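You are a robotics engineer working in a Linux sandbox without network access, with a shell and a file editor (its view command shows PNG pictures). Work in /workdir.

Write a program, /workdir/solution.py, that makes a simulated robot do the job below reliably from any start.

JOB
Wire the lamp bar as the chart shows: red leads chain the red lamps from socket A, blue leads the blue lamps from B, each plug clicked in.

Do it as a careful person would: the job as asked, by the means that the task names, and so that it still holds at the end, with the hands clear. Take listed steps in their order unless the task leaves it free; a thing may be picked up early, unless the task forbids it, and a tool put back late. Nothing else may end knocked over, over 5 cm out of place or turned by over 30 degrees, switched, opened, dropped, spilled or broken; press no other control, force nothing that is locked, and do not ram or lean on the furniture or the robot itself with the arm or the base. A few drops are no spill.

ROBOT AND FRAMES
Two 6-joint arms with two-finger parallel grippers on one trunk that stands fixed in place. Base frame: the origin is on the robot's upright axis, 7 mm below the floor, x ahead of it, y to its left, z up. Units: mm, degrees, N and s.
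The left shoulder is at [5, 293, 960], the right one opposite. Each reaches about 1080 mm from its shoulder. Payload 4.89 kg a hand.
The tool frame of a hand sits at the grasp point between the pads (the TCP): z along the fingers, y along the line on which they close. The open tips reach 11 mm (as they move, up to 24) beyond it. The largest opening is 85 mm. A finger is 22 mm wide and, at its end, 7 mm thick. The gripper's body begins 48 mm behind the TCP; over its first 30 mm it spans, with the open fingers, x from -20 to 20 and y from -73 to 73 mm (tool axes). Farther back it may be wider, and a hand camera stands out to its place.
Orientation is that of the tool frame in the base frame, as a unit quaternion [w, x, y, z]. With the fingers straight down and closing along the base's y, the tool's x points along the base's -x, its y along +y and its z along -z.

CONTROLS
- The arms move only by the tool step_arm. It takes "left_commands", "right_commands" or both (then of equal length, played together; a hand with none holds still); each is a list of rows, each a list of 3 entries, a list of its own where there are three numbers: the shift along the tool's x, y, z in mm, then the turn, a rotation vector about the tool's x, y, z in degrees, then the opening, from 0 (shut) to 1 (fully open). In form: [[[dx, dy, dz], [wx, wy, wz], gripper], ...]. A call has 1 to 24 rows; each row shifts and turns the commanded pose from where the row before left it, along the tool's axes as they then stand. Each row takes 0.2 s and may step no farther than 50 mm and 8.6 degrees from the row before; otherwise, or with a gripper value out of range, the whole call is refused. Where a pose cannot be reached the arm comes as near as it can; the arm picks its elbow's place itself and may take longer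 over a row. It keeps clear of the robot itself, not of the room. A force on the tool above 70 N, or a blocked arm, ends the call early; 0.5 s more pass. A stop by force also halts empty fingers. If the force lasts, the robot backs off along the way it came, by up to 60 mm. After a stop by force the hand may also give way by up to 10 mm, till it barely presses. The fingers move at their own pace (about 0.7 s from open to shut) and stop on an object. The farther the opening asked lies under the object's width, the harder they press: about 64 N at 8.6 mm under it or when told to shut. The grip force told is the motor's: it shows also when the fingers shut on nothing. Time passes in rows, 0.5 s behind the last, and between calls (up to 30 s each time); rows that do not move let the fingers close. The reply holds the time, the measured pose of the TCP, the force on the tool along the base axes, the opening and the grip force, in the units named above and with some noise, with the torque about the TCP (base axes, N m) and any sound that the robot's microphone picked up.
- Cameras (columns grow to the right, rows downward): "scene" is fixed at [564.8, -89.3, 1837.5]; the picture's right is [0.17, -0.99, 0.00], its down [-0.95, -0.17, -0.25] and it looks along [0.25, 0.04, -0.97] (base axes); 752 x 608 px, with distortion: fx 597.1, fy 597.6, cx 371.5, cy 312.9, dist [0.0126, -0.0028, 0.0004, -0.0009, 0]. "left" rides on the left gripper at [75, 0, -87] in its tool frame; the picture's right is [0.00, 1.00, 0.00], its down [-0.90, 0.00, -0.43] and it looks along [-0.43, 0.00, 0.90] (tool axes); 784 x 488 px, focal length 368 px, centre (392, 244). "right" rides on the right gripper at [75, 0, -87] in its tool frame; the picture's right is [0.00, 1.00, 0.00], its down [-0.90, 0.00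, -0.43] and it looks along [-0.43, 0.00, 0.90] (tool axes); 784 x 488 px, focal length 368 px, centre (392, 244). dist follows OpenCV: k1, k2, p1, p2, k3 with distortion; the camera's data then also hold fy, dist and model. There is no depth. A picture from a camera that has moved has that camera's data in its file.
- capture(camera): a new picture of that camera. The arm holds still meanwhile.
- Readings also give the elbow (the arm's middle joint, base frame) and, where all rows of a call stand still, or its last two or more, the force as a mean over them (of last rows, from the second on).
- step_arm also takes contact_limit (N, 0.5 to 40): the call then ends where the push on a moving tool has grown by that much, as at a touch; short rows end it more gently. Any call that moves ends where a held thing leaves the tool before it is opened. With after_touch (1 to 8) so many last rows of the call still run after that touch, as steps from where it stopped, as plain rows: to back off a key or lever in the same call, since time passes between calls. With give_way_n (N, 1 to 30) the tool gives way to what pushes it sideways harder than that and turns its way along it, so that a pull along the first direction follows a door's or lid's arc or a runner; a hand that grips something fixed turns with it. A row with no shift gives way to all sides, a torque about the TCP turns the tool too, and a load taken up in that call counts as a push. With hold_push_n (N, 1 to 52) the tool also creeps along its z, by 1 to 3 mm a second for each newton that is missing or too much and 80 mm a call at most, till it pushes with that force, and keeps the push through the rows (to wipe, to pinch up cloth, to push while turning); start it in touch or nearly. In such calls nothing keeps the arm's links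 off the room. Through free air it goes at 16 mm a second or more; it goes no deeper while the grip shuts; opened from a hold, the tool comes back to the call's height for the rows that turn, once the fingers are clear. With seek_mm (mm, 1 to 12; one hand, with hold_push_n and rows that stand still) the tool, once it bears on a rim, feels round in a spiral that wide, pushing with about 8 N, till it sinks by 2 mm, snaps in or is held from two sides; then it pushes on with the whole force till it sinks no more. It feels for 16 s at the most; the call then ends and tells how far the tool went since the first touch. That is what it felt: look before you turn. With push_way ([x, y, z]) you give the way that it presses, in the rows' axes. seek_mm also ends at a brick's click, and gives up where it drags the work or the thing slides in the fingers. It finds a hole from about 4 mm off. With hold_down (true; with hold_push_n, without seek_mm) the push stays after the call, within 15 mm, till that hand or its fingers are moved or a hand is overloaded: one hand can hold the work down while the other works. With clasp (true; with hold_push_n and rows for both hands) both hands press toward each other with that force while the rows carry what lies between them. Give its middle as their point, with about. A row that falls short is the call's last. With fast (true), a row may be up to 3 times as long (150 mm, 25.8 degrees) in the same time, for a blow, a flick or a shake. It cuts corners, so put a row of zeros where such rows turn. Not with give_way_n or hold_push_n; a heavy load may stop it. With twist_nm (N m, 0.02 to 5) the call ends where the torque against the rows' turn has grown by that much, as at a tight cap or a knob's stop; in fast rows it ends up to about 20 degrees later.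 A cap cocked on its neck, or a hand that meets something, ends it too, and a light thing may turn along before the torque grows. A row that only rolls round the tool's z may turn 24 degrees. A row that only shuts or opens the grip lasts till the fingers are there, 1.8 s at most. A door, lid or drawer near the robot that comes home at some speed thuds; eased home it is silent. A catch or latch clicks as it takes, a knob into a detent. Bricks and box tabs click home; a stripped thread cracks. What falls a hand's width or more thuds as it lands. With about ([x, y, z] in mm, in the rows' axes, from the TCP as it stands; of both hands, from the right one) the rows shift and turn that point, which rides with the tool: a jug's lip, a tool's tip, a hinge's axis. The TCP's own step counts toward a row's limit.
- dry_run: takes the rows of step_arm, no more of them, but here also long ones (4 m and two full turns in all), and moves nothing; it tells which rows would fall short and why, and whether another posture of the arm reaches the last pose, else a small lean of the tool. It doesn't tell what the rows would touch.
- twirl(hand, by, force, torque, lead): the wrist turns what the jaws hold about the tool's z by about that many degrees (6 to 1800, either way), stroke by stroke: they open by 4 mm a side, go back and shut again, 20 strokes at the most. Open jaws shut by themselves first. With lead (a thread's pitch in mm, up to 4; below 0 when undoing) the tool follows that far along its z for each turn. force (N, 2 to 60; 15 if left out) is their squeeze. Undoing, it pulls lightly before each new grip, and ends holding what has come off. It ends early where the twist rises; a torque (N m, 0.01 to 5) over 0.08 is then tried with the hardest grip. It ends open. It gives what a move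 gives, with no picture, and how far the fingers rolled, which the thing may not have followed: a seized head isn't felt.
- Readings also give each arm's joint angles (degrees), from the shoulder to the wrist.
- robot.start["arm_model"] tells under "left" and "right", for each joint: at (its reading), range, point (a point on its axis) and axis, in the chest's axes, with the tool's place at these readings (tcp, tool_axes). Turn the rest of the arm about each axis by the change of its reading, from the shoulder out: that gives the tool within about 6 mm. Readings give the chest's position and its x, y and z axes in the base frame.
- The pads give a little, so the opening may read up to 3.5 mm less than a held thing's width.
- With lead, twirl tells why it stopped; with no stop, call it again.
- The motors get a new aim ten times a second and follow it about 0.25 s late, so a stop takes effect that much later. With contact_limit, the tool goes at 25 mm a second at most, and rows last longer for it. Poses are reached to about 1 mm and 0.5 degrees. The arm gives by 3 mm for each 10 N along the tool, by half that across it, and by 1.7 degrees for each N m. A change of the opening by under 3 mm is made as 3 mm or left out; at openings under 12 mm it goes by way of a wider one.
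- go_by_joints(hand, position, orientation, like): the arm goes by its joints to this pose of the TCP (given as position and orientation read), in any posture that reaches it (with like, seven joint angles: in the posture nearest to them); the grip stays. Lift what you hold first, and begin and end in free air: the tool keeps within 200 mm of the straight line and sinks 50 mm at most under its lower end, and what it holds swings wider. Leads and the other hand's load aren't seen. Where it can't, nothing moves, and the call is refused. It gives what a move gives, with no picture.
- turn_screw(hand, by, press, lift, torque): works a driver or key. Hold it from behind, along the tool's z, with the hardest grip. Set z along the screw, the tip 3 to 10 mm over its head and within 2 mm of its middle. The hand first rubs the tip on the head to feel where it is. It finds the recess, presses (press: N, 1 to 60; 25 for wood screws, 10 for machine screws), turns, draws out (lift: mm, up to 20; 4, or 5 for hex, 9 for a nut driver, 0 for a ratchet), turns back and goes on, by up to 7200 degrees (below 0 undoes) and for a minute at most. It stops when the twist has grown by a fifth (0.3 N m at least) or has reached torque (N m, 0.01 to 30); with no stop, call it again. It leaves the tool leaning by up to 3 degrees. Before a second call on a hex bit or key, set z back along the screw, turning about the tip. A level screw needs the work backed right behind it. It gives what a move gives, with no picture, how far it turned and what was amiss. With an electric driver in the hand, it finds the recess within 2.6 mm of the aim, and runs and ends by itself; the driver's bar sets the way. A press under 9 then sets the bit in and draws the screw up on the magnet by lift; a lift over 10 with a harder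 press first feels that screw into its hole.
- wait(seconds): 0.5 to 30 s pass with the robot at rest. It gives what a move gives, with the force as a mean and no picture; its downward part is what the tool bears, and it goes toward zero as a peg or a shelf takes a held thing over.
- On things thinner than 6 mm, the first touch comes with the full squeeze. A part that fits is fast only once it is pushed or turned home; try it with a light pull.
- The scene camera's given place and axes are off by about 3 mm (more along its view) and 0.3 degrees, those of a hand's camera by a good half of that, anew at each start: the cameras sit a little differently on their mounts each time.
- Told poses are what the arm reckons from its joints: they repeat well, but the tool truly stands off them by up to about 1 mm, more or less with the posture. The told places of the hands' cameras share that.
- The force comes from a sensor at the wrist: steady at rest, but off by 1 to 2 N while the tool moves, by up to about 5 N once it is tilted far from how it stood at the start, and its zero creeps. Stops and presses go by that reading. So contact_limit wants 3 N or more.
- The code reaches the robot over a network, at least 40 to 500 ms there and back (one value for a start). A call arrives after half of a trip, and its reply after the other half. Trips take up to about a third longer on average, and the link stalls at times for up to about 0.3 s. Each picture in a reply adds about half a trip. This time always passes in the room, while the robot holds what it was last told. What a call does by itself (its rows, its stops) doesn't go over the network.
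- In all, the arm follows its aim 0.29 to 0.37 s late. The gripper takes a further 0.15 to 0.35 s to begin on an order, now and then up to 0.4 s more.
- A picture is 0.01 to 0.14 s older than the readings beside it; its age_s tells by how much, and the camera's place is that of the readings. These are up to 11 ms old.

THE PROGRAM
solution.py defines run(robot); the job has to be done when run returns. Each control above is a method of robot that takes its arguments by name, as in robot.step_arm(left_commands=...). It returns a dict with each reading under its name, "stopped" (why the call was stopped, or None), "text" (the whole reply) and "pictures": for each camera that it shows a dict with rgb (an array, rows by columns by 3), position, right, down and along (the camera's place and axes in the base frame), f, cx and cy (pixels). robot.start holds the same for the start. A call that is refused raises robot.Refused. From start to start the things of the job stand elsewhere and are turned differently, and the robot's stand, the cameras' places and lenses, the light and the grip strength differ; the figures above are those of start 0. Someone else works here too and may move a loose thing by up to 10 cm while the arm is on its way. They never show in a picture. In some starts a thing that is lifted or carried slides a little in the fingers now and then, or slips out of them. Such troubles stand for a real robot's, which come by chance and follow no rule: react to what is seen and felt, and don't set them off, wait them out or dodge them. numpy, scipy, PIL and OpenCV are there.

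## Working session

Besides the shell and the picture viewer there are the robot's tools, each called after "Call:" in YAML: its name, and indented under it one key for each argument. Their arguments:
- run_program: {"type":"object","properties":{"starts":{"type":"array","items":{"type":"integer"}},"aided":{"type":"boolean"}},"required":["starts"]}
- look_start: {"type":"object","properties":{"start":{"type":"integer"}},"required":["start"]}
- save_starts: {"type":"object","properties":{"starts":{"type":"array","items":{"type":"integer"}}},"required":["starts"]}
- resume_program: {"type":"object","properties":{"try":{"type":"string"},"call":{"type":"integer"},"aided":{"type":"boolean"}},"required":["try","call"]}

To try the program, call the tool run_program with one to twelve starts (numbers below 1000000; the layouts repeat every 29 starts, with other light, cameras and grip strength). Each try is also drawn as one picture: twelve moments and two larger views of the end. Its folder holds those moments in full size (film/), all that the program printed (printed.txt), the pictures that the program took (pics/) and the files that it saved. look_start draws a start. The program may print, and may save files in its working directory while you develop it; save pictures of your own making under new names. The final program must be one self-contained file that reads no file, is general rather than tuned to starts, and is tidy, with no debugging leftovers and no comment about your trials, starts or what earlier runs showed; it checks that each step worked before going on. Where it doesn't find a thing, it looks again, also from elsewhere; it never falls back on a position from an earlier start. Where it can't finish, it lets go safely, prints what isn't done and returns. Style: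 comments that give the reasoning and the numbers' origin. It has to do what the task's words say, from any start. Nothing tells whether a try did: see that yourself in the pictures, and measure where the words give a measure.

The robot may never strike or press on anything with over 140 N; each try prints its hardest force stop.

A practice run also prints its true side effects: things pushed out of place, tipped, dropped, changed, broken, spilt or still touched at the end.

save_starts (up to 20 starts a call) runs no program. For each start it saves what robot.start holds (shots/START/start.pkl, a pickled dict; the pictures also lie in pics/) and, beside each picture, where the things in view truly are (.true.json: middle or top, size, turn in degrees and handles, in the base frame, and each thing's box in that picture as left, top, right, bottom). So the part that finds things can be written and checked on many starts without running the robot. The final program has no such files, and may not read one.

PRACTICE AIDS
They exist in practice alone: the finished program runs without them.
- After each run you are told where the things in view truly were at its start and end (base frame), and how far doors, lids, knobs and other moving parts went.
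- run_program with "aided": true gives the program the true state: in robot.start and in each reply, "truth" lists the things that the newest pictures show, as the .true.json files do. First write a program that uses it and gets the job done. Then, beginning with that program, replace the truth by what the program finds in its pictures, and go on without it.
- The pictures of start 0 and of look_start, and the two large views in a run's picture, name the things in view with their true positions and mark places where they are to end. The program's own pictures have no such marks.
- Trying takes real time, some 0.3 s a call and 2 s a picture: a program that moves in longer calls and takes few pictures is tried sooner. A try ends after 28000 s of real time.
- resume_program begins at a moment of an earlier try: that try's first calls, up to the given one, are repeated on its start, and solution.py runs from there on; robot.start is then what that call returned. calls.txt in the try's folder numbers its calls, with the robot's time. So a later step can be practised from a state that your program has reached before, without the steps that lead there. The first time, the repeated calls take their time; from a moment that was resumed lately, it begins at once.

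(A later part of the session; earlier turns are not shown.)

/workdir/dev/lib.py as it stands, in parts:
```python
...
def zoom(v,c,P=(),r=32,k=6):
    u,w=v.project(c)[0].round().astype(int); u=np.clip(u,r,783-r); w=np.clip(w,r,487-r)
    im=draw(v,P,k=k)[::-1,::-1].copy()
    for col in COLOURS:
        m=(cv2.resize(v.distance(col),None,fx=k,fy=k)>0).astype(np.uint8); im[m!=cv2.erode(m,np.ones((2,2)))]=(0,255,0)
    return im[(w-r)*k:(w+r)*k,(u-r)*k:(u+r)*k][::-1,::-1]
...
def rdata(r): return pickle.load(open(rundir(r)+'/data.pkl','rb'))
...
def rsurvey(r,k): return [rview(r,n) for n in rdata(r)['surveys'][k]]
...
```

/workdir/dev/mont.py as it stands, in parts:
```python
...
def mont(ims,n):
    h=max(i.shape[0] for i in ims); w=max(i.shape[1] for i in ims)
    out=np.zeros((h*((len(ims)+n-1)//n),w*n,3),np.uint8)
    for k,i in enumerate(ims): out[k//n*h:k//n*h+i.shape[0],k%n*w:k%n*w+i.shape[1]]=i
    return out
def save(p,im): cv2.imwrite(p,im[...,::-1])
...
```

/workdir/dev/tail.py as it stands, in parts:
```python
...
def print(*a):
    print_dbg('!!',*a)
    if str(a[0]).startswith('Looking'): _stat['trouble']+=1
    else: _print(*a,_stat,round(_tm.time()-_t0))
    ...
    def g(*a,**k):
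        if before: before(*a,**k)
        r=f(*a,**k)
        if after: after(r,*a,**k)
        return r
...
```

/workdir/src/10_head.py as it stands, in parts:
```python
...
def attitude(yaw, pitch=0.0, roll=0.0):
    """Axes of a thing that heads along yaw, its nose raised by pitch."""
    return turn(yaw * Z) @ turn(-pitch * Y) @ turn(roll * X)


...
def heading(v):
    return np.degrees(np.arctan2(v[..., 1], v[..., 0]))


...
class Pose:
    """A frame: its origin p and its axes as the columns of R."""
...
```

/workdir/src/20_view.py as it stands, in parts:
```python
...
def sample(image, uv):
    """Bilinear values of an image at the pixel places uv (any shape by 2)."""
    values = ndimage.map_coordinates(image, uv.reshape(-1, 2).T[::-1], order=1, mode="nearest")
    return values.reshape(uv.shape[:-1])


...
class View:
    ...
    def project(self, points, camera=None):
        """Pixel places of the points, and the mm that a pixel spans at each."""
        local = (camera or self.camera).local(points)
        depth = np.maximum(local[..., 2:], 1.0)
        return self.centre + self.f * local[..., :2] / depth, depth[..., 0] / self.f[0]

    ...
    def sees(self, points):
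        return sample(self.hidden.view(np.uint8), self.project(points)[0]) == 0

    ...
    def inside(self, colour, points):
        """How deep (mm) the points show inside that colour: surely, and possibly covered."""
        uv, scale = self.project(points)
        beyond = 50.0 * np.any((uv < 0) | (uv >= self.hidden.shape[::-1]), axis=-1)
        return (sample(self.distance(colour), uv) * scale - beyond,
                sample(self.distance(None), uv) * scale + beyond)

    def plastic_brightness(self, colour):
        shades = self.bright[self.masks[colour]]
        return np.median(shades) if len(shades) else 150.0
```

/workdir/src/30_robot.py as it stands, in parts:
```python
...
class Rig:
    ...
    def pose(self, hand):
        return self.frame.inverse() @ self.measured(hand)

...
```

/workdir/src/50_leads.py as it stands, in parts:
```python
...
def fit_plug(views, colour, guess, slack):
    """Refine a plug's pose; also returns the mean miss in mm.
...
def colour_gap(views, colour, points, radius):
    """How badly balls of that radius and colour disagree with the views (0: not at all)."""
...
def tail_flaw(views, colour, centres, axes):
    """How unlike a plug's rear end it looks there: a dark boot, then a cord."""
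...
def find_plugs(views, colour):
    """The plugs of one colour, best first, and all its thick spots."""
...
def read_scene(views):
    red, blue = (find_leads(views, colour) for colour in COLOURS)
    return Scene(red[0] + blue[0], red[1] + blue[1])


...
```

```bash
cd /workdir; cat src/60_plan.py
```

```text
# ------------------------------------------------------------------ room for the hand

MAX_STRETCH = 0.975  # leaves the elbow bent by 25 degrees
STANDOFF = 4.0  # between pin and box before the push: more than all errors together
HOVER = 55.0  # fingertips above a grip for the last look: clears seated plugs and cords
SLIDE_LIFT = 7.0  # fingertips pass over cords that lie on the bench
# The bench reaches well beyond the bar's ends and over 220 mm in front of it.
LAY_LOW, LAY_HIGH = np.array([-175.0, -680.0]), np.array([-45.0, 10.0])


def balls(points, radius):
    points = np.reshape(points, (-1, 3))
    return np.column_stack([points, np.broadcast_to(radius, len(points))])


def bar_balls():
    """The bar's near side as balls: base board, faces, tops, lamp holders and bulbs."""
    section = ([(-6, z) for z in (2, 7, 12)] + [(0, z) for z in range(17, 65, 5)]
               + [(x, 62) for x in range(8, 90, 10)])
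    shell = [(x, y, z) for y in np.arange(-655, 36, 5.0) for x, z in section]
    return np.vstack([balls(shell, 0.0)] + [balls(BULBS - drop * Z, BULB_RADIUS + 2)
                                            for drop in (-3, 20, 45)])


def plug_balls(pose):
    ends = pose.place(np.outer([-22, -18, 18, 22], X))
    return np.vstack([balls(pose.place(EDGE_POINTS), EDGE_RADIUS), balls(ends, [3, 4, 2.8, 2.8])])


def cord_balls(cord):
    return balls(np.vstack([cord, (cord[1:] + cord[:-1]) / 2]), CORD_RADIUS)


BAR_BALLS = bar_balls()


def box_gap(boxes, tool, things):
    """The least distance between boxes that ride on the tool and a set of balls."""
    local = tool.local(things[:, :3])
    near = np.all((local > boxes[:, 0].min(axis=0) - 35) & (local < boxes[:, 1].max(axis=0) + 35), axis=1)
    beyond = np.maximum(boxes[:, 0] - local[near, None], local[near, None] - boxes[:, 1])
    gaps = np.linalg.norm(np.maximum(beyond, 0), axis=2) + np.minimum(beyond.max(axis=2), 0)
    return np.min(gaps - things[near, 3:], initial=10.0)


class Surroundings:
    """What lies about one plug. Its own body and its first cord points are left out."""

    def __init__(self, scene, plug, own_cord=slice(0, 4), own_body=False):
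        bodies = [plug_balls(other.pose) for other in scene.plugs if other is not plug or own_body]
        self.things = np.vstack(bodies + [balls(scene.strays, 14.0)])
        self.solids = np.vstack([self.things, BAR_BALLS])
        others = [other for other in scene.plugs if other not in (plug, plug.mate)]
        self.other_cords = np.vstack([balls([], 0)] + [cord_balls(other.cord) for other in others])
        self.cords = np.vstack([self.other_cords, cord_balls(plug.cord[:own_cord.start]),
                                cord_balls(plug.cord[own_cord.stop:])])

    def spare(self, tool, opening, mind_cords=True):
        """Room (mm) that the hand has beyond its safety margins; below zero it can't go there.

        Cords only matter under and between the pads: the rest of the hand bends them aside.
        """
        fingers = finger_boxes(opening)
        jaws = np.array([[[-11, -opening / 2, -48], [11, opening / 2, fingers[0, 1, 2]]]])
        camera_height = tool.place([[97, 0, -81], [97, 0, -125]])[:, 2].min()
        room = min(box_gap(np.vstack([fingers, jaws]), tool, self.solids) - 1.2,
                   box_gap(HAND_BOXES, tool, self.solids) - 4.0, camera_height - 10.0)
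        if mind_cords and room > 0:
            room = min(room, box_gap(np.vstack([fingers[:4], jaws]), tool, self.cords) - 0.7)
        return room

    def open_ground(self, places):
        """Distance, seen from above, from each place to the nearest other plug or cord."""
        things = np.vstack([self.things, self.other_cords, balls([1e3, 0, 0], 0)])
        return cKDTree(things[:, :2]).query(places[..., :2])[0]


def hands_for(rig, poses):
    """The hands that reach all these poses, the less stretched one first."""
    # Neither works at the other's end of the bench, where that could not make way.
    sides = {"left": min(pose.p[1] for pose in poses) > -500,
             "right": max(pose.p[1] for pose in poses) < -110}
    stretch = {hand: max(rig.stretch(hand, pose) for pose in poses) for hand in HANDS if sides[hand]}
    return sorted((hand for hand in stretch if stretch[hand] < MAX_STRETCH), key=stretch.get)


@dataclass
class Grip:
    """A way to take hold: the tool's pose in the held part's frame, and the opening before."""
    hand: str
    tool: Pose
    opening: float


def astride(lean, along, aside, depth, yaw=0.0):
    """The tool astride a part's x axis, the pads' lowest corners depth below that axis."""
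    axes = hand_axes(yaw, lean)
    tilt = np.radians(lean)
    reach = 24.0 - (depth - 11.0 * abs(np.sin(tilt))) / np.cos(tilt)
    return Pose(np.array([along, aside, 0.0]) - reach * axes[:, 2], axes)


def before_socket(name):
    return Pose(SOCKETS[name] - (PIN_END + STANDOFF) * X, np.eye(3))


def plug_grip(rig, plug, around):
    """The best grip from which the plug can go into its socket, or None.

    Leaning back 10 degrees keeps the hand's block off the bulbs, and more adds reach.
    The tips go to 1.2 mm above the bench, so that the pads cover the body's sides.
    """
    axis = plug.pose.R[:, 0]
    if not plug.seen or plug.pose.p[2] < 3 or abs(heading(axis)) > 140 or abs(slope(axis)) > 50:
        return None
    options = []
    for lean in (10, 17, 24):
        tool = astride(lean, -2, 0, 5.8)
        for hand in hands_for(rig, [plug.pose @ tool, before_socket(plug.goal).shifted(15 * X) @ tool])[:1]:
            for along, (opening, aside), depth in itertools.product(
                    (-2, 0, -5, -8), ((24, 0), (19, 0), (22, 2), (22, -2), (32, 0)), (5.8, 4.3)):
                cost = 0.25 * (lean - 10) + 0.3 * abs(along + 2) + 0.2 * abs(opening - 24)
                options.append((cost + 0.5 * abs(aside) + 5.8 - depth,
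                                Grip(hand, astride(lean, along, aside, depth), opening)))
    best, best_cost = None, np.inf
    for cost, grip in sorted(options, key=lambda option: option[0]):
        if cost >= best_cost:
            break
        room = around.spare(plug.pose @ grip.tool, grip.opening)
        if room > 0 and cost + max(3 - room, 0) < best_cost:
            best, best_cost = grip, cost + max(3 - room, 0)
    return best


def carry_route(rig, start, goal, grip, around):
    """Plug poses that lead to the goal: as low as what lies between allows, or None.

    Low, because a plug that slips then falls only a little and its mate stays lying.
    """
    lying = np.vstack([around.things, around.other_cords])
    for back, extra in itertools.product((0, 15, 35, 60), (0, 15)):
        corners = [start, start.shifted(-back * X), goal.shifted(-(back + 8) * X)]
        line = np.vstack([np.linspace(a.p, b.p, 25) for a, b in zip(corners, corners[1:])])
        passed = lying[cKDTree(line[:, :2]).query(lying[:, :2])[0] < 24]
        height = np.max(passed[:, 2] + passed[:, 3] + BODY_HALF[2] + 5, initial=SOCKET_Z) + extra
        route = [pose.shifted((height - pose.p[2]) * Z) for pose in corners] + [goal]
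        poses = [pose for a, b in zip(route, route[1:]) for pose in a.steps_to(b, 10, 8)]
        if all(around.spare(pose @ grip.tool, 2 * BODY_HALF[1], mind_cords=False) > 0
               and pose.place(PIN_END * X)[0] < -3
               and rig.stretch(grip.hand, pose @ grip.tool) < MAX_STRETCH + 0.01 for pose in poses):
            return route
    return None


# ------------------------------------------------------------------ what goes where, and when

def winding(cord):
    """How far a cord turns anticlockwise along its way, seen from above."""
    return wrap(np.diff(heading(np.diff(cord, axis=0)))).sum()


def assign_goals(scene):
    """Give each traced lead a line of the chart and each of its plugs a socket."""
    def cost(left, right, line):
        # From a U's left plug the cord turns anticlockwise; the other way it would kink.
        total = 150.0 * (winding(left.cord) < -60)
        for plug, name in zip((left, right), line):
            total += np.linalg.norm(plug.pose.p - SOCKETS[name]) ** 2 / 200
            total += 1e4 * (plug.socket not in (None, name))
        return total

    for colour, lines in CHART.items():
        leads = [lead for lead in scene.leads if lead[0].colour == colour][:len(lines)]
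        plans = [[min((*lead, line), (*lead[::-1], line), key=lambda choice: cost(*choice))
                  for lead, line in zip(leads, order)] for order in itertools.permutations(lines)]
        for left, right, line in min(plans, key=lambda plan: sum(cost(*choice) for choice in plan)):
            left.goal, right.goal = line


def forecast(lead, seated):
    """Roughly where a lead will lie with these plugs seated: plug places and its whole line."""
    poses = [plug.pose for plug in lead]
    cord = lead[0].cord
    if any(flag and plug.socket != plug.goal for plug, flag in zip(lead, seated)):
        for k, plug in enumerate(lead):
            home, other = SOCKETS[plug.goal], SOCKETS[plug.mate.goal]
            place = home - BODY_HALF[0] * X
            if not seated[k]:
                # The cord's spring spreads the U to about 70 mm and drags the free plug on.
                side = np.sign(home[1] - other[1])
                spread = np.clip(side * (plug.pose.p[1] - other[1]), 70, 170)
                ahead = min(plug.pose.p[0] - 0.3 * plug.mate.pose.p[0], -32)
                place = np.array([ahead, other[1] + side * spread, BODY_HALF[2]])
            poses[k] = Pose(place, np.eye(3))
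        a, b = (pose.place(BOOT_END * X) for pose in poses)
        t = np.linspace(0, np.pi, 45)[:, None]
        arcs = [a + (b - a) * (1 - np.cos(t)) / 2 - bulge * np.sin(t) * X for bulge in range(40, 140, 5)]
        cord = min(arcs, key=lambda arc: abs(np.linalg.norm(np.diff(arc, axis=0), axis=1).sum() - CORD_LENGTH))
    bodies = [plug_balls(pose)[:, :3] for pose in poses]
    return [pose.p[:2] for pose in poses], np.vstack([cord] + bodies)[:, :2]


def lies_on(upper, lower):
    """Whether one stretch of cord crosses over another, resting on it."""
    apart = upper[:, None] - lower
    return bool(np.any((np.linalg.norm(apart[..., :2], axis=-1) < 4.5) & (abs(apart[..., 2] - 4.5) < 3.5)))


def order_of_work(scene):
    """For each loose plug, about how many extra moves it would cost to seat it next.

    A seated lead arches over the bench and may come to lie on plugs that are still loose.
    All orders are weighed by how often a plug would be covered when its turn comes.
    """
    leads = [lead for lead in scene.leads if lead[0].goal]
    stages = list(itertools.product((False, True), repeat=2))
    shapes = [{stage: forecast(lead, stage) for stage in stages} for lead in leads]

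    @functools.cache
    def hindrance(n, stage, end, m, other_stage):
        place, line = shapes[n][stage][0][end], shapes[m][other_stage][1]
        covered = np.clip((34 - nearest(place[None], line)) / 14, 0, 1)
        way = np.linspace(place, SOCKETS[leads[n][end].goal][:2], 20)
        # Carried out over a seated loop, a cord that runs under it would hook round it.
        return covered + 0.3 * (any(other_stage) and nearest(way, line) < 6)

    def step_cost(state, n, end):
        after = list(state)
        after[n] = (True, state[n][1]) if end == 0 else (state[n][0], True)
        return rest_cost(tuple(after)) + sum(hindrance(n, state[n], end, m, stage)
                                             for m, stage in enumerate(state) if m != n)

    def open_ends(state):
        return [(n, end) for n, stage in enumerate(state) for end in (0, 1) if not stage[end]]

    @functools.cache
    def rest_cost(state):
        return min((step_cost(state, *move) for move in open_ends(state)), default=0.0)

    now = tuple(tuple(plug.socket == plug.goal for plug in lead) for lead in leads)
    costs = {}
    for n, end in open_ends(now):
        plug = leads[n][end]
        # Other things equal: finish a lead once begun, and spread a U rather than fold it,
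        # so that the free plug is not pushed toward the bench's ends.
        outward = np.sign(SOCKET_Y[plug.goal] - SOCKET_Y[plug.mate.goal])
        folds = np.clip(1 - outward * (SOCKET_Y[plug.goal] - plug.mate.pose.p[1]) / 80, 0, 2)
        costs[plug] = step_cost(now, n, end) + (0.1 + 0.4 * folds) * (not any(now[n]))
        # What lies on top goes first, or it would be lifted and carried off too.
        half = len(plug.cord) // 2
        costs[plug] += lies_on(plug.cord[half + 4:], plug.cord[:half - 4])
        costs[plug] += sum(0.5 * lies_on(other.cord, plug.cord)
                           for m, (other, _) in enumerate(leads) if m != n and not all(now[m]))
    return costs


# ------------------------------------------------------------------ drawing a plug clear

@dataclass
class Shift:
    """Take a lead by a part of that thickness and slide it: the tool's pose before and after."""
    hand: str
    opening: float
    thickness: float
    start: Pose
    end: Pose


def holds_on_lead(rig, scene, plug):
    """Free places to take a lead near one plug: (cord index or None for the body, Shift)."""
    lying = plug.seen and plug.pose.p[2] > 3 and abs(slope(plug.pose.R[:, 0])) < 30
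    parts = [(None, plug.pose)] if lying else []
    for index in (*range(2, 8), *range(9, 34, 3)):
        if index + 2 < len(plug.cord) and plug.cord[index, 2] > -1:
            way = plug.cord[index - 2] - plug.cord[index + 2]
            if abs(slope(way)) < 45:
                parts.append((index, Pose(plug.cord[index], attitude(heading(way)))))
    for index, part in parts:
        if index is None:
            around, opening, thickness = Surroundings(scene, plug), 21.0, 2 * BODY_HALF[1]
        else:
            around = Surroundings(scene, plug, slice(max(index - 4, 0), index + 5), own_body=index > 2)
            opening, thickness = 13.0, 2 * CORD_RADIUS
        depth = min(part.p[2] - 1.0, 8.0)
        for yaw in (0, 180):
            for lean in (0, 9):
                tool = part @ astride(lean, 0, 0, depth, yaw)
                hands = hands_for(rig, [tool])
                if hands and abs(heading(-tool.R[:, 0])) < 125 and around.spare(tool, opening) > 0:
                    yield index, Shift(hands[0], opening, thickness, tool, tool)
                    break


def trailed(chain, pulls):
    """Where a chain of points ends up when its first is pulled by each of the pulls."""
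    links = np.linalg.norm(np.diff(chain, axis=0), axis=1)
    points = np.tile(chain[:, None, :2], (1, len(pulls), 1))
    for k, link in enumerate(links):  # what hangs or arches is first laid out flat
        way = chain[k + 1] - chain[k] if chain[k + 1, 2] > -2 else chain[k + 1] - chain[0]
        points[k + 1] = points[k] + link * unit(way[:2])
    for _ in range(20):
        points[0] += pulls[:, :2] / 20
        for k, link in enumerate(links):
            gap = points[k + 1] - points[k]
            points[k + 1] = points[k] + unit(gap) * np.minimum(np.linalg.norm(gap, axis=1), link)[:, None]
    return points


def plan_shift(rig, scene, plug, chance):
    """A slide that brings a plug onto open ground, pointing at the bar; or None.

    Held by its body or just behind the boot, a plug moves with the hand; held farther
    along the cord it trails behind. chance varies the choice from one try to the next.
    """
    moves = np.array(list(itertools.product(range(0, 360, 20), (20, 35, 55, 80, 110, 140),
                                            (0, -35, 35, -70, 70, -110, 110))), float)
    bearing, length, spin = moves.T
    pulls = length[:, None] * np.column_stack([np.cos(np.radians(bearing)), np.sin(np.radians(bearing)), 0 * spin])
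    around = Surroundings(scene, plug, slice(0, len(plug.cord)))
    home = SOCKETS[plug.goal] if plug.goal else plug.pose.p

    def badness(places, yaws):
        # Lying across, a plug needs more distance from the boxes for the hand's width.
        near_side = places + np.outer(25 * abs(np.sin(np.radians(yaws))), [1, 0])
        return (np.maximum(36 - around.open_ground(places), 0) + 0.25 * np.maximum(abs(wrap(yaws)) - 50, 0)
                + np.maximum(np.maximum(LAY_LOW - places, near_side - LAY_HIGH), 0).sum(axis=1)
                + 0.02 * abs(places[:, 1] - home[1]))

    options = []
    for index, hold in holds_on_lead(rig, scene, plug):
        pivot = plug.pose.p if index is None else plug.cord[index]
        arms = np.array([attitude(angle) @ (plug.pose.p - pivot) for angle in spin])
        cost = badness((pivot + pulls + arms)[:, :2], heading(plug.pose.R[:, 0]) + spin)
        if index is not None:
            chain = trailed(np.vstack([plug.cord[index::-1], plug.pose.p]), pulls)
            limp = 1.0 if plug.pose.p[2] < 0 else np.clip((index - 1) / 8, 0, 1)
            cost = ((1 - limp) * cost + limp * badness(chain[-1], heading(chain[-1] - chain[-2]))
                    + 2 + 0.15 * index)
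        # The rest of the cord has to stay slack, so that the other plug is left alone. Bends
        # under 30 mm in radius at its ends would spring open and fling the plug about.
        chord = plug.cord[-1] - pivot - pulls
        slack = CORD_STEP * (len(plug.cord) - (index or 0)) - np.linalg.norm(chord, axis=1)
        ways = heading(plug.cord[(index or 0) + 2] - pivot) + spin, heading(plug.cord[-1] - plug.cord[-3])
        bends = [np.radians(abs(wrap(way - heading(chord)))) for way in ways]
        cost += 0.15 * np.maximum(30 * sum(bend - np.sin(bend) for bend in bends) - slack, 0)
        cost += 0.04 * length + 0.03 * abs(spin) + chance.uniform(0, 2, len(cost)) + chance.uniform(0, 2)
        cost += 0.3 * np.maximum(LAY_LOW[0] - 30 - (pivot + pulls)[:, 0], 0)
        options += [(cost[k], hold, pivot, k) for k in np.flatnonzero(slack > 25)]
    for _, hold, pivot, k in sorted(options, key=lambda option: option[0])[:1500]:
        end = Pose(pivot + pulls[k], attitude(spin[k])) @ hold.start.shifted(-pivot)
        poses = [pose.shifted(SLIDE_LIFT * Z) for pose in hold.start.steps_to(end, 10, 10)]
        if (abs(heading(-hold.start.R[:, 0]) + spin[k]) < 125 and hold.hand in hands_for(rig, [end])
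                and all(around.spare(pose, hold.thickness) > 0 for pose in poses[::-1])):
            print_dbg("shift", round(_, 1), pivot.round(), moves[k])  #DBG
            return Shift(hold.hand, hold.opening, hold.thickness, hold.start, end)
    return None
```

```bash
cd /workdir; cat src/70_work.py
```

```text
# ------------------------------------------------------------------ handling

CLEAR_HEIGHT = 200.0  # a TCP this high passes over the bulbs
MAX_MOVES = 60  # twelve do it when nothing goes wrong


def reach_over(rig, hand, tool, opening, span):
    """Bring a hand above a grip while the other makes way for work over that span of y."""
    other = HANDS[hand == "left"]
    y = max(max(span) + 380, 0) if other == "left" else min(min(span) - 380, -570)
    hover = tool.shifted(-HOVER * tool.R[:, 2])
    above = Pose(np.array([min(hover.p[0], -70), hover.p[1], CLEAR_HEIGHT]), hover.R)
    rig.opening[hand] = opening
    rig.travel({hand: [above], other: [rig.viewpoint(other, (-330, y, 340), (-130, y, 0))]})
    rig.travel({hand: [hover.shifted(-30 * tool.R[:, 2]), hover]}, stride=25, rest=1)


def lower_onto(rig, hand, tool):
    """Feel down to a grip; returns by how much the hand stopped short of it."""
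    rig.move({hand: [tool.shifted(-(HOVER - 10) * tool.R[:, 2]), tool]}, stride=12, limit=TOUCH)
    return rig.pose(hand).local(tool.p)[2]


def close_on(rig, hand, thickness):
    rig.grip(hand, 0.0)
    # The opening may read 3.5 mm low; a body taken over its edges is 4.5 mm wider.
    if not max(thickness - 3.5, 0.4) < rig.width(hand) < thickness + 4.5:
        raise Trouble(f"the jaws closed to {rig.width(hand)} mm instead of {thickness}")


def let_go(rig, hand, opening):
    """Open no wider than there was room for, and rise clear of the leads and the bar.

    A bent cord can stay wedged between the pads, so they open wide once they are above
    the other leads. Should one still pull, the hand sinks again and turns to shed it.
    """
    if rig.opening[hand] < opening:
        rig.grip(hand, opening)
    low = rig.pose(hand)
    if low.p[2] > CLEAR_HEIGHT - 10:
        return
    up = low.shifted(-np.clip(90 - low.p[2], 0, HOVER) * low.R[:, 2])
    out = up.shifted(min(-50 - up.p[0], 0) * X)  # room for the open hand beside the bulbs
    rig.move({hand: [up, out]}, stride=15, limit=TUG)
    rig.grip(hand, 60.0)
    for twist in (0, 25, -25):
        above = Pose(np.array([min(out.p[0], -70), out.p[1], CLEAR_HEIGHT]), attitude(twist) @ out.R)
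        if not rig.move({hand: [above]}, limit=TUG):
            return
        rig.move({hand: [out]}, limit=TUG)
        rig.grip(hand, OPEN)
    rig.wary = True


def pick_up(rig, plug, grip):
    """Take a plug by its body; returns its pose in the tool frame."""
    hand = grip.hand
    reach_over(rig, hand, plug.pose @ grip.tool, grip.opening, (plug.pose.p[1], SOCKET_Y[plug.goal]))
    # A last close look sharpens the place, and shows if the lead has been moved meanwhile.
    view = rig.look(hand)
    pose, miss = fit_plug([view], plug.colour, plug.pose, (1.5, 1.5, 0.2, 5, 0.5, 3))
    print_dbg("hover", plug.pose.local(pose.p).round(1), turn_vector(plug.pose.R.T @ pose.R).round(1), round(miss, 2))  #DBG
    if miss > 0.8 or np.linalg.norm(pose.p - plug.pose.p) > 4 or view.inside(plug.colour, pose.p)[0] < -3:
        raise Trouble("the plug is no longer where it was seen")
    pose = Pose(pose.p, attitude(heading(pose.R[:, 0]), slope(pose.R[:, 0])))
    short = lower_onto(rig, hand, pose @ grip.tool)
    if short > 2.5:
        raise Trouble(f"the fingers met something {short:.0f} mm above the grip")
    close_on(rig, hand, 2 * BODY_HALF[1])
    # The jaws centre and square the body; only its place and tilt between them are free.
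    held = rig.pose(hand).inverse() @ pose
    return Pose(held.p * [1, 0, 1], hand_axes(0, slope(-held.R[:, 0])))


def look_in_hand(rig, hand, colour, held):
    """The held plug's pose in the tool frame, corrected if it has slid in the fingers."""
    tool = rig.pose(hand)
    view = rig.look(hand, holding=True)
    pose, miss = fit_plug([view], colour, tool @ held, (1.5, 0.5, 1.0, 1, 8, 1))
    slid = held.inverse() @ tool.inverse() @ pose
    print_dbg("inhand", slid.p.round(1), turn_vector(slid.R).round(1), round(miss, 2))  #DBG
    shift, tilt = slid.p * [1, 0, 1], turn_vector(slid.R)[1]
    if miss > 0.8 or np.linalg.norm(shift) > 6 or abs(tilt) > 10:
        raise Trouble("the plug has slid in the fingers")
    # One view is off by up to 1.5 mm across its sight, 3.5 mm along it and 3 degrees.
    across = np.linalg.norm(np.cross(shift, unit(held.local(CAMERA_AT))))
    moved = across > 1.5 or np.linalg.norm(shift) > 3.5
    return held @ Pose(shift * moved, turn(tilt * Y * (abs(tilt) > 3)))


def press(rig, hand, force):
    """Push along the socket's axis; returns whether the click was heard."""
    way = (rig.pose(hand).R.T @ X).tolist()
    reply = rig.play({hand: [IDENTITY] * 7}, hold_push_n=force, push_way=way)
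    return any(sound in str(reply.get("heard")) for sound in ("snap", "click"))


def draw_out(rig, hand, held):
    """Pull a plug straight back by its body till the pin is clear of the box."""
    tool = rig.pose(hand)
    depth = (tool @ held).place(PIN_END * X)[0]
    rig.travel({hand: [tool.shifted(-(depth + STANDOFF + 3) * X)]}, stride=2)


def push_home(rig, hand, held, name):
    """Push a held plug straight into a socket till its click is heard.

    The socket draws a pin to its axis from 2.8 mm off, and resists it more the deeper
    it goes. So aims 3 mm apart leave no gap; the height is the least sure, and varied first.
    """
    for aside, up in ((0, 0), (0, 3), (0, -3), (3, 1.5), (-3, 1.5), (3, -1.5), (-3, -1.5)):
        aim = before_socket(name).shifted(aside * Y + up * Z) @ held.inverse()
        rig.travel({hand: [aim]}, stride=5, limit=TUG)
        clicked, sunk = press(rig, hand, 8.0), 0.0
        touched = rig.pose(hand).p[0]
        for force in (20.0, 35.0, 52.0):  # the stiffest push fits take 49 N
            # On the box's face the pin gives by 0.7 mm at most: no harder push there.
            if not clicked and (force < 50 or sunk > 1.1):
                clicked = press(rig, hand, force)
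                sunk = rig.pose(hand).p[0] - touched
                last = force  #DBG
        print_dbg("pressed", name, clicked, locals().get("last"), "sunk", round(sunk, 1), "off", (rig.pose(hand).p - aim.p).round(1))  #DBG
        entered = rig.pose(hand).p[0] - aim.p[0] > STANDOFF + 6
        press(rig, hand, 2.0)  # the strained arm would else spring forward when let go
        if clicked:
            return
        draw_out(rig, hand, held)
        if entered:  # the aim was right, so the grip is at fault
            break
    raise Trouble(f"no click at socket {name}")


def lay_down(rig, hand, held, around):
    """Put a held plug on the nearest open ground, to be taken afresh."""
    plug = rig.pose(hand) @ held
    back = plug.shifted(min(LAY_HIGH[0] - 10 - plug.p[0], 0) * X)
    offsets = np.array(list(itertools.product(range(-50, 1, 10), range(-30, 31, 10), [0])))
    places = back.p + offsets
    places[:, :2] = np.clip(places[:, :2], LAY_LOW, LAY_HIGH)
    worth = np.minimum(around.open_ground(places), 36) - 0.1 * np.linalg.norm(offsets, axis=1)
    over = Pose(places[worth.argmax()], plug.R)
    rig.move({hand: [back @ held.inverse(), over @ held.inverse()]}, stride=12, limit=TUG)
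    tool = rig.pose(hand)
    rig.move({hand: [tool.shifted((BODY_HALF[2] + 1 - (tool @ held).p[2]) * Z)]},
             stride=8, limit=TOUCH)


def seat(rig, plug, grip, route, around):
    """Take a plug, carry it to its socket and click it in."""
    hand, held = grip.hand, None
    try:
        held = pick_up(rig, plug, grip)
        if plug.socket:  # the wrong one, or it never clicked there
            draw_out(rig, hand, held)
        rig.travel({hand: [pose @ held.inverse() for pose in route]},
                   stride=15, rest=1, limit=TUG)
        held = look_in_hand(rig, hand, plug.colour, held)
        push_home(rig, hand, held, plug.goal)
    except Trouble:
        if held and rig.width(hand) > 8:
            lay_down(rig, hand, held, around)
        raise
    finally:
        let_go(rig, hand, min(grip.opening, 24.0))


def slide(rig, shift):
    hand = shift.hand
    try:
        reach_over(rig, hand, shift.start, shift.opening, (shift.start.p[1], shift.end.p[1]))
        # A lying cord is only 4 mm high, so the tips feel for the bench and rise a hair.
        lying = shift.thickness < 5 and shift.start.place([11, 0, 24])[2] < 1.5
        short = lower_onto(rig, hand, shift.start.shifted(-4.0 * lying * Z)) - 4.0 * lying
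        if short > 2.5:
            raise Trouble(f"the fingers met something {short:.0f} mm above the grip")
        if lying:
            rig.move({hand: [rig.pose(hand).shifted(0.7 * Z)]})
        close_on(rig, hand, shift.thickness)
        rig.travel({hand: [pose.shifted(SLIDE_LIFT * Z) for pose in (shift.start, shift.end)]},
                   stride=15, limit=TUG)
        rig.move({hand: [shift.end.shifted(Z)]}, limit=TOUCH)
    finally:
        let_go(rig, hand, shift.opening)


# ------------------------------------------------------------------ the job

class Job:
    def __init__(self, rig):
        self.rig = rig
        self.scene = Scene([], [])
        self.clicked = set()
        self.failures, self.slides = Counter(), Counter()
        self.chance = np.random.default_rng(0)

    def missing(self):
        """The chart's lines that the last survey did not show wired and clicked in."""
        wired = [(a.colour, {a.socket, b.socket}) for a, b in self.scene.leads]
        return [f"{colour} lead {line[0]} - {line[1]}" for colour in COLOURS for line in CHART[colour]
                if (colour, set(line)) not in wired or not self.clicked.issuperset(line)]

    def take_stock(self):
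        self.scene = survey(self.rig)
        self.rig.wary = False  # both hands have just moved freely
        assign_goals(self.scene)
        if self.scene.complete:  # a plug that stands 3 mm proud has come out again
            self.clicked &= {plug.socket for plug in self.scene.plugs
                             if plug.pose.p[0] > -BODY_HALF[0] - 3}

    def try_to_seat(self, plug):
        """Seat a plug if the hand can get at it; returns whether it could."""
        around = Surroundings(self.scene, plug)
        grip = plug_grip(self.rig, plug, around)
        start = before_socket(plug.socket).shifted(-8 * X) if plug.socket else plug.pose
        route = grip and carry_route(self.rig, start, before_socket(plug.goal), grip, around)
        if not route:
            print_dbg("cannot seat", plug.goal, "grip" if not grip else "route")  #DBG
            return False
        self.failures[plug.goal] += 1
        seat(self.rig, plug, grip, route, around)
        self.failures[plug.goal] = 0
        self.clicked.add(plug.goal)
        return True

    def try_to_free(self, plug):
        shift = None if plug.socket else plan_shift(self.rig, self.scene, plug, self.chance)
        if shift:
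            self.failures[plug.goal] = 0
            self.slides[plug.goal] += 1
            slide(self.rig, shift)
        return shift is not None

    def make_a_move(self):
        """Do the most useful thing that can be done; returns whether there was one."""
        costs = order_of_work(self.scene)
        costs.update({plug: -1.0 for plug in self.scene.plugs
                      if plug.goal and plug.socket == plug.goal and plug.goal not in self.clicked})
        # Freeing a plug is one move more, and a failed try makes other things go first.
        moves = [(cost + 0.7 * self.failures[plug.goal], self.try_to_seat, plug) for plug, cost in costs.items()]
        moves += [(cost + 1.1 + 0.5 * self.slides[plug.goal], self.try_to_free, plug) for plug, cost in costs.items()]
        moves += [(np.inf, self.try_to_free, plug) for plug in self.scene.plugs if not plug.goal]
        return any(attempt(plug) for _, attempt, plug in sorted(moves, key=lambda move: move[0]))

    def wire(self):
        idle = 0
        for _ in range(MAX_MOVES):
            try:
                self.take_stock()
                if not self.missing() or idle >= 3:
                    return
                idle = 0 if self.make_a_move() else idle + 1
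            except Trouble as trouble:
                print(f"Looking again: {trouble}")
        self.take_stock()


def run(robot):
    rig = Rig(robot)
    job = Job(rig)
    try:
        locate_bar(rig)
        job.wire()
    except Trouble as trouble:
        print(f"Stopped: {trouble}")
    missing = job.missing()
    print("Not done: " + "; ".join(missing) if missing else "All six leads are wired and clicked in.")
```

```bash
cd /workdir; cat build.sh; cat dev/tail.py dev/lib.py dev/inc.py dev/ed.py dev/L.sh dev/S.sh; ls; ls runs 2>/dev/null | head -50; nproc; df -h . | tail -1
```

```text
cd /workdir
if [ "$1" = final ]; then cat src/[0-9]*.py | grep -v '#DBG' > solution.py; else cat src/[0-9]*.py dev/tail.py $1 > solution.py; fi
python3 -m py_compile solution.py


# ---- development logging
import pickle as _pk, time as _tm
_log=open('log.txt','w'); _looks=[]; _surveys=[]; _n=[0]; _stat=dict(seat=0,slide=0,trouble=0,extra=0); _t0=_tm.time()
_print=print
def print_dbg(*a): _print(*a,file=_log,flush=True)
def print(*a):
    print_dbg('!!',*a)
    if str(a[0]).startswith('Looking'): _stat['trouble']+=1
    else: _print(*a,_stat,round(_tm.time()-_t0))
def _desc(p):
    L=np.linalg.norm(np.diff(p.cord,axis=0),axis=1).sum()
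    return f"{p.colour:4} {p.pose.p.round(1).tolist()} yaw {heading(p.pose.R[:,0]):.0f} pit {slope(p.pose.R[:,0]):.0f} flaw {p.flaw:.2f} L {L:.0f} link {getattr(p,'link',-1):.0f} alt {p.alt:.0f} in {p.socket} goal {p.goal}"
def _wrap(obj,name,after=None,before=None):
    f=obj[name] if isinstance(obj,dict) else getattr(obj,name)
    def g(*a,**k):
        if before: before(*a,**k)
        r=f(*a,**k)
        if after: after(r,*a,**k)
        return r
    obj.__setitem__(name,g) if isinstance(obj,dict) else setattr(obj,name,g)
def _cap(v,rig,c): _n[0]+=1; _looks.append(None)
def _look(v,rig,h,holding=False):
    past_fingers=not holding
    _n[0]+=1; t=rig.pose(h); v.n=len(_looks); _looks.append((h,v.camera.p,v.camera.R,t.p,t.R,rig.width(h),rig.cast[h],past_fingers))
    if rig.width(h)<80: print_dbg('  look',v.n)
    _pk.dump(dict(looks=_looks,surveys=_surveys,bar=(rig.frame.p,rig.frame.R),start={k:rig.robot.start[k] for k in rig.robot.start if k!='pictures'}),open('data.pkl','wb'))
def _play(r,rig,tracks,**k):
    _n[0]+=1
    if len(tracks)==1 or r['stopped'] or r.get('heard'):
        h=list(tracks)[0]; t=rig.pose(h)
        print_dbg('    call',_n[0],r['clock'],h,t.p.round(1).tolist(),'F',rig.force(h).round(1).tolist(),'w',rig.width(h),r.get('heard') or '',str(r['stopped'] or '')[:110],[v for q,v in r.items() if 'first touch' in q] or '')
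def _scene(s,views):
    _surveys.append([v.n for v in views]); _stat['extra']+=len(views)>8
    print_dbg('SURVEY',len(_surveys)-1,'views',len(views),'plugs',len(s.plugs),'leads',len(s.leads),'flaw',round(max([p.flaw for p in s.plugs]+[0]),2),'link',round(max([getattr(p,'link',0) for p in s.plugs]+[0])),'alt',round(min([p.alt for p in s.plugs]+[999])),'strays',[p.round().tolist() for p in s.strays if p[1]>-700])
    d=_pk.load(open('data.pkl','rb')); d['surveys']=_surveys; _pk.dump(d,open('data.pkl','wb'))
def _stock(r,job):
    for p in job.scene.plugs: print_dbg('      .',_desc(p))
def _seat(rig,plug,grip,route,around): _stat['seat']+=1; print_dbg('SEAT',_desc(plug),grip.hand,grip.opening,grip.tool.p.round(1).tolist(),'lean',round(-slope(grip.tool.R[:,0])),'h',route[0].p[2].round())
def _slide(rig,s): _stat['slide']+=1; print_dbg('SLIDE',s.hand,s.thickness,s.start.p.round(),s.end.p.round())
_wrap(Rig,'look',_look); _wrap(Rig,'capture',_cap); _wrap(Rig,'play',_play); _wrap(globals(),'read_scene',_scene); _wrap(Job,'take_stock',_stock)
_wrap(globals(),'seat',before=_seat); _wrap(globals(),'slide',before=_slide)
_wrap(globals(),'plan_shift',lambda r,rig,sc,p,c:print_dbg('FREE',_desc(p),r is not None))
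_wrap(globals(),'fit_bar',lambda r,a,h,e:print_dbg('BAR',r[0].p.round(1),len(h),round(r[2],2),[(m.p.round(1).tolist(),turn_vector(m.R).round(2).tolist()) for m in r[1].values()]))
import glob
from u import *
for f in sorted(glob.glob('/workdir/src/[0-9]*.py')): exec(compile(open(f).read(),f,'exec'))
def draw(v,plugs,strays=(),k=1):
    im=cv2.resize(v.rgb,None,fx=k,fy=k)
    P=lambda X_:((v.project(X_)[0]+.5)*k-.5).round().astype(np.int32)
    for p in plugs:
        c=np.array(list(itertools.product((-1,1),repeat=3)))*BODY_HALF
        cv2.polylines(im,[cv2.convexHull(P(p.pose.place(c)))],True,(255,255,0) if p.mate else (255,0,255))
        cv2.polylines(im,[P(p.pose.place([[0,0,0],[25,0,0]]))],False,(255,255,255))
        if p.cord is not None: cv2.polylines(im,[P(p.cord)],False,(255,255,255))
    for s in strays: cv2.circle(im,P(s),4,(0,255,255))
    return im[::-1,::-1]
def desc(p):
    L=np.linalg.norm(np.diff(p.cord,axis=0),axis=1).sum()
    return f"{p.colour:4} {p.pose.p.round(1)} yaw {heading(p.pose.R[:,0]):.0f} pit {np.degrees(np.arcsin(p.pose.R[2,0])):.0f} roll {np.degrees(np.arcsin(p.pose.R[2,1])):.0f} flaw {p.flaw:.2f} L {L:.0f} link {getattr(p,'link',-1):.0f} alt {p.alt:.0f} z {p.cord[:,2].min():.0f}..{p.cord[:,2].max():.0f} {p.socket}"
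def loadv(s):
    r=f'/workdir/runs/006_start{s}'
    D=pickle.load(open(r+'/data.pkl','rb')); bar=Pose(*D['bar'])
    F=sorted(glob.glob(r+'/pics/*.png'))[-8:]; V=[]
    for f,(h,cp,cR,tp,tR) in zip(F,D['views']):
        v=View(pic(f)); v.camera=Pose(cp,cR); v.hide_fingers(Pose(tp,tR),85); V.append(v)
    for k in (0,1):
        c=colour_cast(V[k::2],IDENTITY)
        for v in V[k::2]: v.masks=colour_masks(v.rgb,c)
    return V,bar
def zoom(v,c,P=(),r=32,k=6):
    u,w=v.project(c)[0].round().astype(int); u=np.clip(u,r,783-r); w=np.clip(w,r,487-r)
    im=draw(v,P,k=k)[::-1,::-1].copy()
    for col in COLOURS:
        m=(cv2.resize(v.distance(col),None,fx=k,fy=k)>0).astype(np.uint8); im[m!=cv2.erode(m,np.ones((2,2)))]=(0,255,0)
    return im[(w-r)*k:(w+r)*k,(u-r)*k:(u+r)*k][::-1,::-1]
print_dbg=print
import types,time
def rundir(r): return sorted(glob.glob(f'/workdir/runs/*_start{r}'))[-1] if '_' not in str(r) else f'/workdir/runs/{r}'
def rdata(r): return pickle.load(open(rundir(r)+'/data.pkl','rb'))
def rview(r,n):
    h,cp,cR,tp,tR,w,cast,pf=rdata(r)['looks'][n]
    F=sorted(glob.glob(rundir(r)+'/pics/*.png'),key=lambda f:int(f.split('/')[-1].split('_')[0]))[3:]
    v=View(pic(F[n]),cast); v.camera=Pose(cp,cR); v.tool=Pose(tp,tR)
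    if pf: v.hide_fingers(v.tool,w)
    return v
def rsurvey(r,k): return [rview(r,n) for n in rdata(r)['surveys'][k]]
def rrig(r):
    D=rdata(r); rig=Rig(types.SimpleNamespace(start=D['start'])); rig.frame=Pose(*D['bar']); return rig
def top(r,k,idx=(0,2,6),box=None,sc=None):
    V=rsurvey(r,k); ims=[]
    for i in idx:
        v=V[i]; im=draw(v,sc.plugs if sc else [],k=2)[::-1,::-1]
        u,w=v.project(np.array(box,float))[0].round().astype(int); u=np.clip(u,140,783-140); w=np.clip(w,110,487-110)
        ims.append(cv2.resize(im[(w-110)*2:(w+110)*2,(u-140)*2:(u+140)*2][::-1,::-1],(420,330),interpolation=cv2.INTER_AREA))
    return ims
def probe(run,body):
    D=rdata(run); p,R=D['bar']; st={k:D['start'][k] for k in ('arm_model','chest position')}
    import json
    open('/workdir/dev/t_probe.py','w').write(f'''
def run(robot):
    robot.start.update({json.loads(json.dumps(st,default=lambda a:a.tolist()))!r})
    rig=Rig(robot); rig.frame=Pose(np.array({p.tolist()}),np.array({R.tolist()}))
'''+body)
from lib import *
import sys
from multiprocessing import Pool
def one(a):
    r,k=a; V=rsurvey(r,k); sc=read_scene(V); bad=[p for p in sc.plugs if not p.traced]
    c=np.mean([p.pose.p for p in bad],axis=0) if bad else np.array([-80,-300,0]); c[0]=min(c[0],-90)
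    return f'{r} {k} '+' | '.join(f'{p.colour} {p.pose.p.round()} flaw {p.flaw:.1f} L {len(p.cord)*6} {p.seen}' for p in bad),top(r,k,idx=(2 if c[1]>-290 else 3,),box=c,sc=sc)[0]
if __name__=='__main__':
    J=[]
    for d in sorted(glob.glob(f'/workdir/runs/{sys.argv[1]}_*')):
        r=d.split('/')[-1]; S=rdata(r)['surveys']
        J+=[(r,k) for k in range(len(S)-1) if len(S[k])==8 and len(S[k+1])>8]
    R=Pool(4).map(one,J[:12])
    for t,_ in R: print(t)
    save('/workdir/v/a.png',mont([i for _,i in R],3))
def sub(p,old,new):
    p='/workdir/'+p; s=open(p).read(); assert s.count(old)==1,(p,old[:50],s.count(old)); open(p,'w').write(s.replace(old,new))
def span(p,a,b,new):
    p='/workdir/'+p; s=open(p).read(); i=s.index(a); j=s.index(b,i) if b else len(s); open(p,'w').write(s[:i]+new+s[j:])
# brief log: sh dev/L.sh RUN
grep -v '^      \.' /workdir/runs/$1/log.txt | grep -v '^  look' | grep -v '^    call.* w [0-9.]* *$' | grep -v '^    call.*snap *$' | sed 's/ flaw [0-9.]* L .* in None//; s/ strays \[\]//' | cut -c1-190
# one line per move: sh S.sh RUN
sh /workdir/dev/L.sh $1 | grep '^SEAT\|^FREE\|^shift\|^cannot\|^!! [LSN]\|^SURVEY\|False\|^    call' | sed 's/ pit 0//; s/ \[[-0-9., ]*\] lean.*//; s/cannot seat/no/; s/stopped in row.*changed by as much.*/touch/; s/\.[0-9]\([],]\)/\1/g' | awk '/^SURVEY/{ if($4>8||$8<6) printf "S%s(%sv %sp %sl) ",$2,$4,$6,$8; else printf "S%s ",$2; next} /^no/{printf "%s; ",$0; next} /^shift/{printf "%s ",$0; next} {print}' | cut -c1-200
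__pycache__
build.sh
dev
pics
runs
shots
solution.py
src
start0
v
003_start0
004_start0
005_start0
005_start3
005_start4
006_start0
006_start1
006_start21
006_start26
006_start28
006_start4
006_start6
006_start7
007_start0
008_start0
009_start0
010_start1
010_start2
010_start21
010_start28
010_start3
010_start4
010_start5
010_start6
011_start28
012_start10
012_start11
012_start12
012_start13
012_start14
012_start15
012_start16
012_start17
012_start18
012_start7
012_start8
012_start9
2
/dev/vda        252G  3.8G   78G   5% /
```

```bash
cd /workdir/dev; cat > miss.py <<'E'
from lib import *
import sys
from multiprocessing import Pool
def one(a):
    r,k=a; V=rsurvey(r,k); sc=read_scene(V); 
    S=rdata(r)['surveys']; kk=k+1
    while kk+1<len(S) and len(S[kk+1])>len(S[kk]): kk+=1
    sc2=read_scene(rsurvey(r,kk))
    out=[]
    for p in sc2.plugs:
        if p.seen and not any(q.seen and np.linalg.norm(q.pose.p-p.pose.p)<6 for q in sc.plugs):
            plugs,spots=find_plugs(V,p.colour)
            ds=min(np.linalg.norm(s-p.pose.p) for s in spots)
            near=[(round(np.linalg.norm(q.pose.p-p.pose.p),1),round(heading(q.pose.R[:,0])),round(q.flaw,2)) for q in plugs if np.linalg.norm(q.pose.p-p.pose.p)<25]
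            out.append(f'{r} {k} {p.colour} {p.pose.p.round()} yaw {heading(p.pose.R[:,0]):.0f} spot {ds:.0f} near {near} n {len(plugs)} inside '+' '.join(f'{float(v.inside(p.colour,p.pose.p)[0]):.1f}' if v.sees(p.pose.p) else '-' for v in V))
    return out
if __name__=='__main__':
    J=[]
    for d in sorted(glob.glob(f'/workdir/runs/{sys.argv[1]}_*')):
        r=d.split('/')[-1]; S=rdata(r)['surveys']
        J+=[(r,k) for k in range(len(S)-1) if len(S[k])==8 and len(S[k+1])>8]
    for o in Pool(2).map(one,J): print('\n'.join(o))
E
time python3 miss.py 012
```

```text
012_start11 7 blue [-122. -587.    7.] yaw -55 spot 3 near [(np.float64(6.6), -49, np.float64(3.41))] n 7 inside - 6.5 - 7.1 - 6.4 - 7.0
012_start13 5 red [ -81. -495.    7.] yaw 18 spot 3 near [(np.float64(2.7), -166, np.float64(3.44))] n 6 inside 9.9 7.6 9.2 6.3 - 6.9 - 7.5
012_start15 1 blue [-150. -600.    7.] yaw 27 spot 1 near [(np.float64(1.1), -158, np.float64(3.46))] n 8 inside - 6.4 - 7.1 - 7.4 - 7.6
012_start15 5 red [-123. -139.    7.] yaw -21 spot 10 near [] n 5 inside 2.7 - 1.7 - 0.1 -1.3 2.6 0.3
012_start15 9 red [-122. -139.    7.] yaw -21 spot 9 near [] n 5 inside 2.4 - -0.2 - 0.5 -1.0 3.2 0.7
012_start15 12 red [-123. -139.    8.] yaw -21 spot 9 near [] n 5 inside 2.3 - -0.2 - 0.6 -0.7 2.7 0.6
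012_start17 0 red [ -91. -376.    7.] yaw -7 spot 1 near [(np.float64(0.3), 170, np.float64(2.63))] n 6 inside 9.4 9.5 9.8 8.3 12.0 7.6 - 7.0
012_start7 8 red [-105. -559.    7.] yaw -14 spot 9 near [] n 5 inside - -0.6 - -0.7 - 4.3 - 8.5
012_start9 1 blue [-122. -410.    7.] yaw -18 spot 1 near [(np.float64(0.4), 158, np.float64(3.23))] n 8 inside 9.7 8.8 10.1 7.7 - 6.9 - 6.5
real	1m4.233s
user	1m54.916s
sys	0m0.851s
```

```bash
cd /workdir/dev; cat > a.py <<'E'
from lib import *
C=[('012_start11',7,'blue',[-122,-587,7],-55),('012_start13',5,'red',[-81,-495,7],18),('012_start15',1,'blue',[-150,-600,7],27),('012_start17',0,'red',[-91,-376,7],-7),('012_start9',1,'blue',[-122,-410,7],-18),('012_start7',8,'red',[-105,-559,7],-14),('012_start15',5,'red',[-123,-139,7],-21)]
ims=[]
for r,k,c,p,y in C:
    V=rsurvey(r,k); g=Pose(np.array(p,float),attitude(y))
    seeing = sorted((v for v in V if v.sees(g.p)),key=lambda v: np.linalg.norm(v.camera.p - g.p))[:5]
    pose,miss=fit_plug(seeing,c,g,(6,6,6,6,8,15))
    boots=pose.p-21*pose.R[:,0]
    print(r,k,pose.p.round(1),round(heading(pose.R[:,0])),round(miss,2),tail_flaw(seeing,c,pose.p,pose.R[:,0]).round(2),tail_flaw(seeing,c,pose.p,-pose.R[:,0]).round(2),[round(float(sample(v.bright,v.project(boots)[0])/v.plastic_brightness(c)),2) for v in seeing],colour_gap(seeing,c,pose.p-30*pose.R[:,0],1.0).round(2))
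    ims+=[zoom(v,g.p,r=36,k=3) for v in seeing[:4]]
save('/workdir/v/a.png',mont(ims,8))
E
python3 a.py
```

```text
012_start11 7 [-121.8 -587.3    7.6] -55 0.22 0.01 6.84 [0.38, 0.41, 0.39, 0.49] 0.04
012_start13 5 [ -81.3 -494.9    7. ] 19 0.19 0.0 5.05 [0.33, 0.36, 0.28, 0.47, 0.36] 0.0
012_start15 1 [-150.2 -599.7    7.5] 28 0.2 0.0 7.0 [0.5, 0.5, 0.46, 0.43] 0.0
012_start17 0 [ -91.1 -376.     7.3] -6 0.14 0.0 4.59 [0.37, 0.37, 0.41, 0.39, 0.36] 0.0
012_start9 1 [-121.7 -410.4    7.2] -18 0.15 0.0 6.24 [0.41, 0.42, 0.43, 0.37, 0.48] 0.0
012_start7 8 [-104.8 -558.9    7. ] -14 0.5 0.01 4.55 [0.31, 0.72, 0.24, 0.39] 0.04
012_start15 5 [-122.2 -139.1    6.8] -21 0.38 0.0 3.92 [0.38, 0.4, 0.36, 0.24, 0.33] 0.0
```

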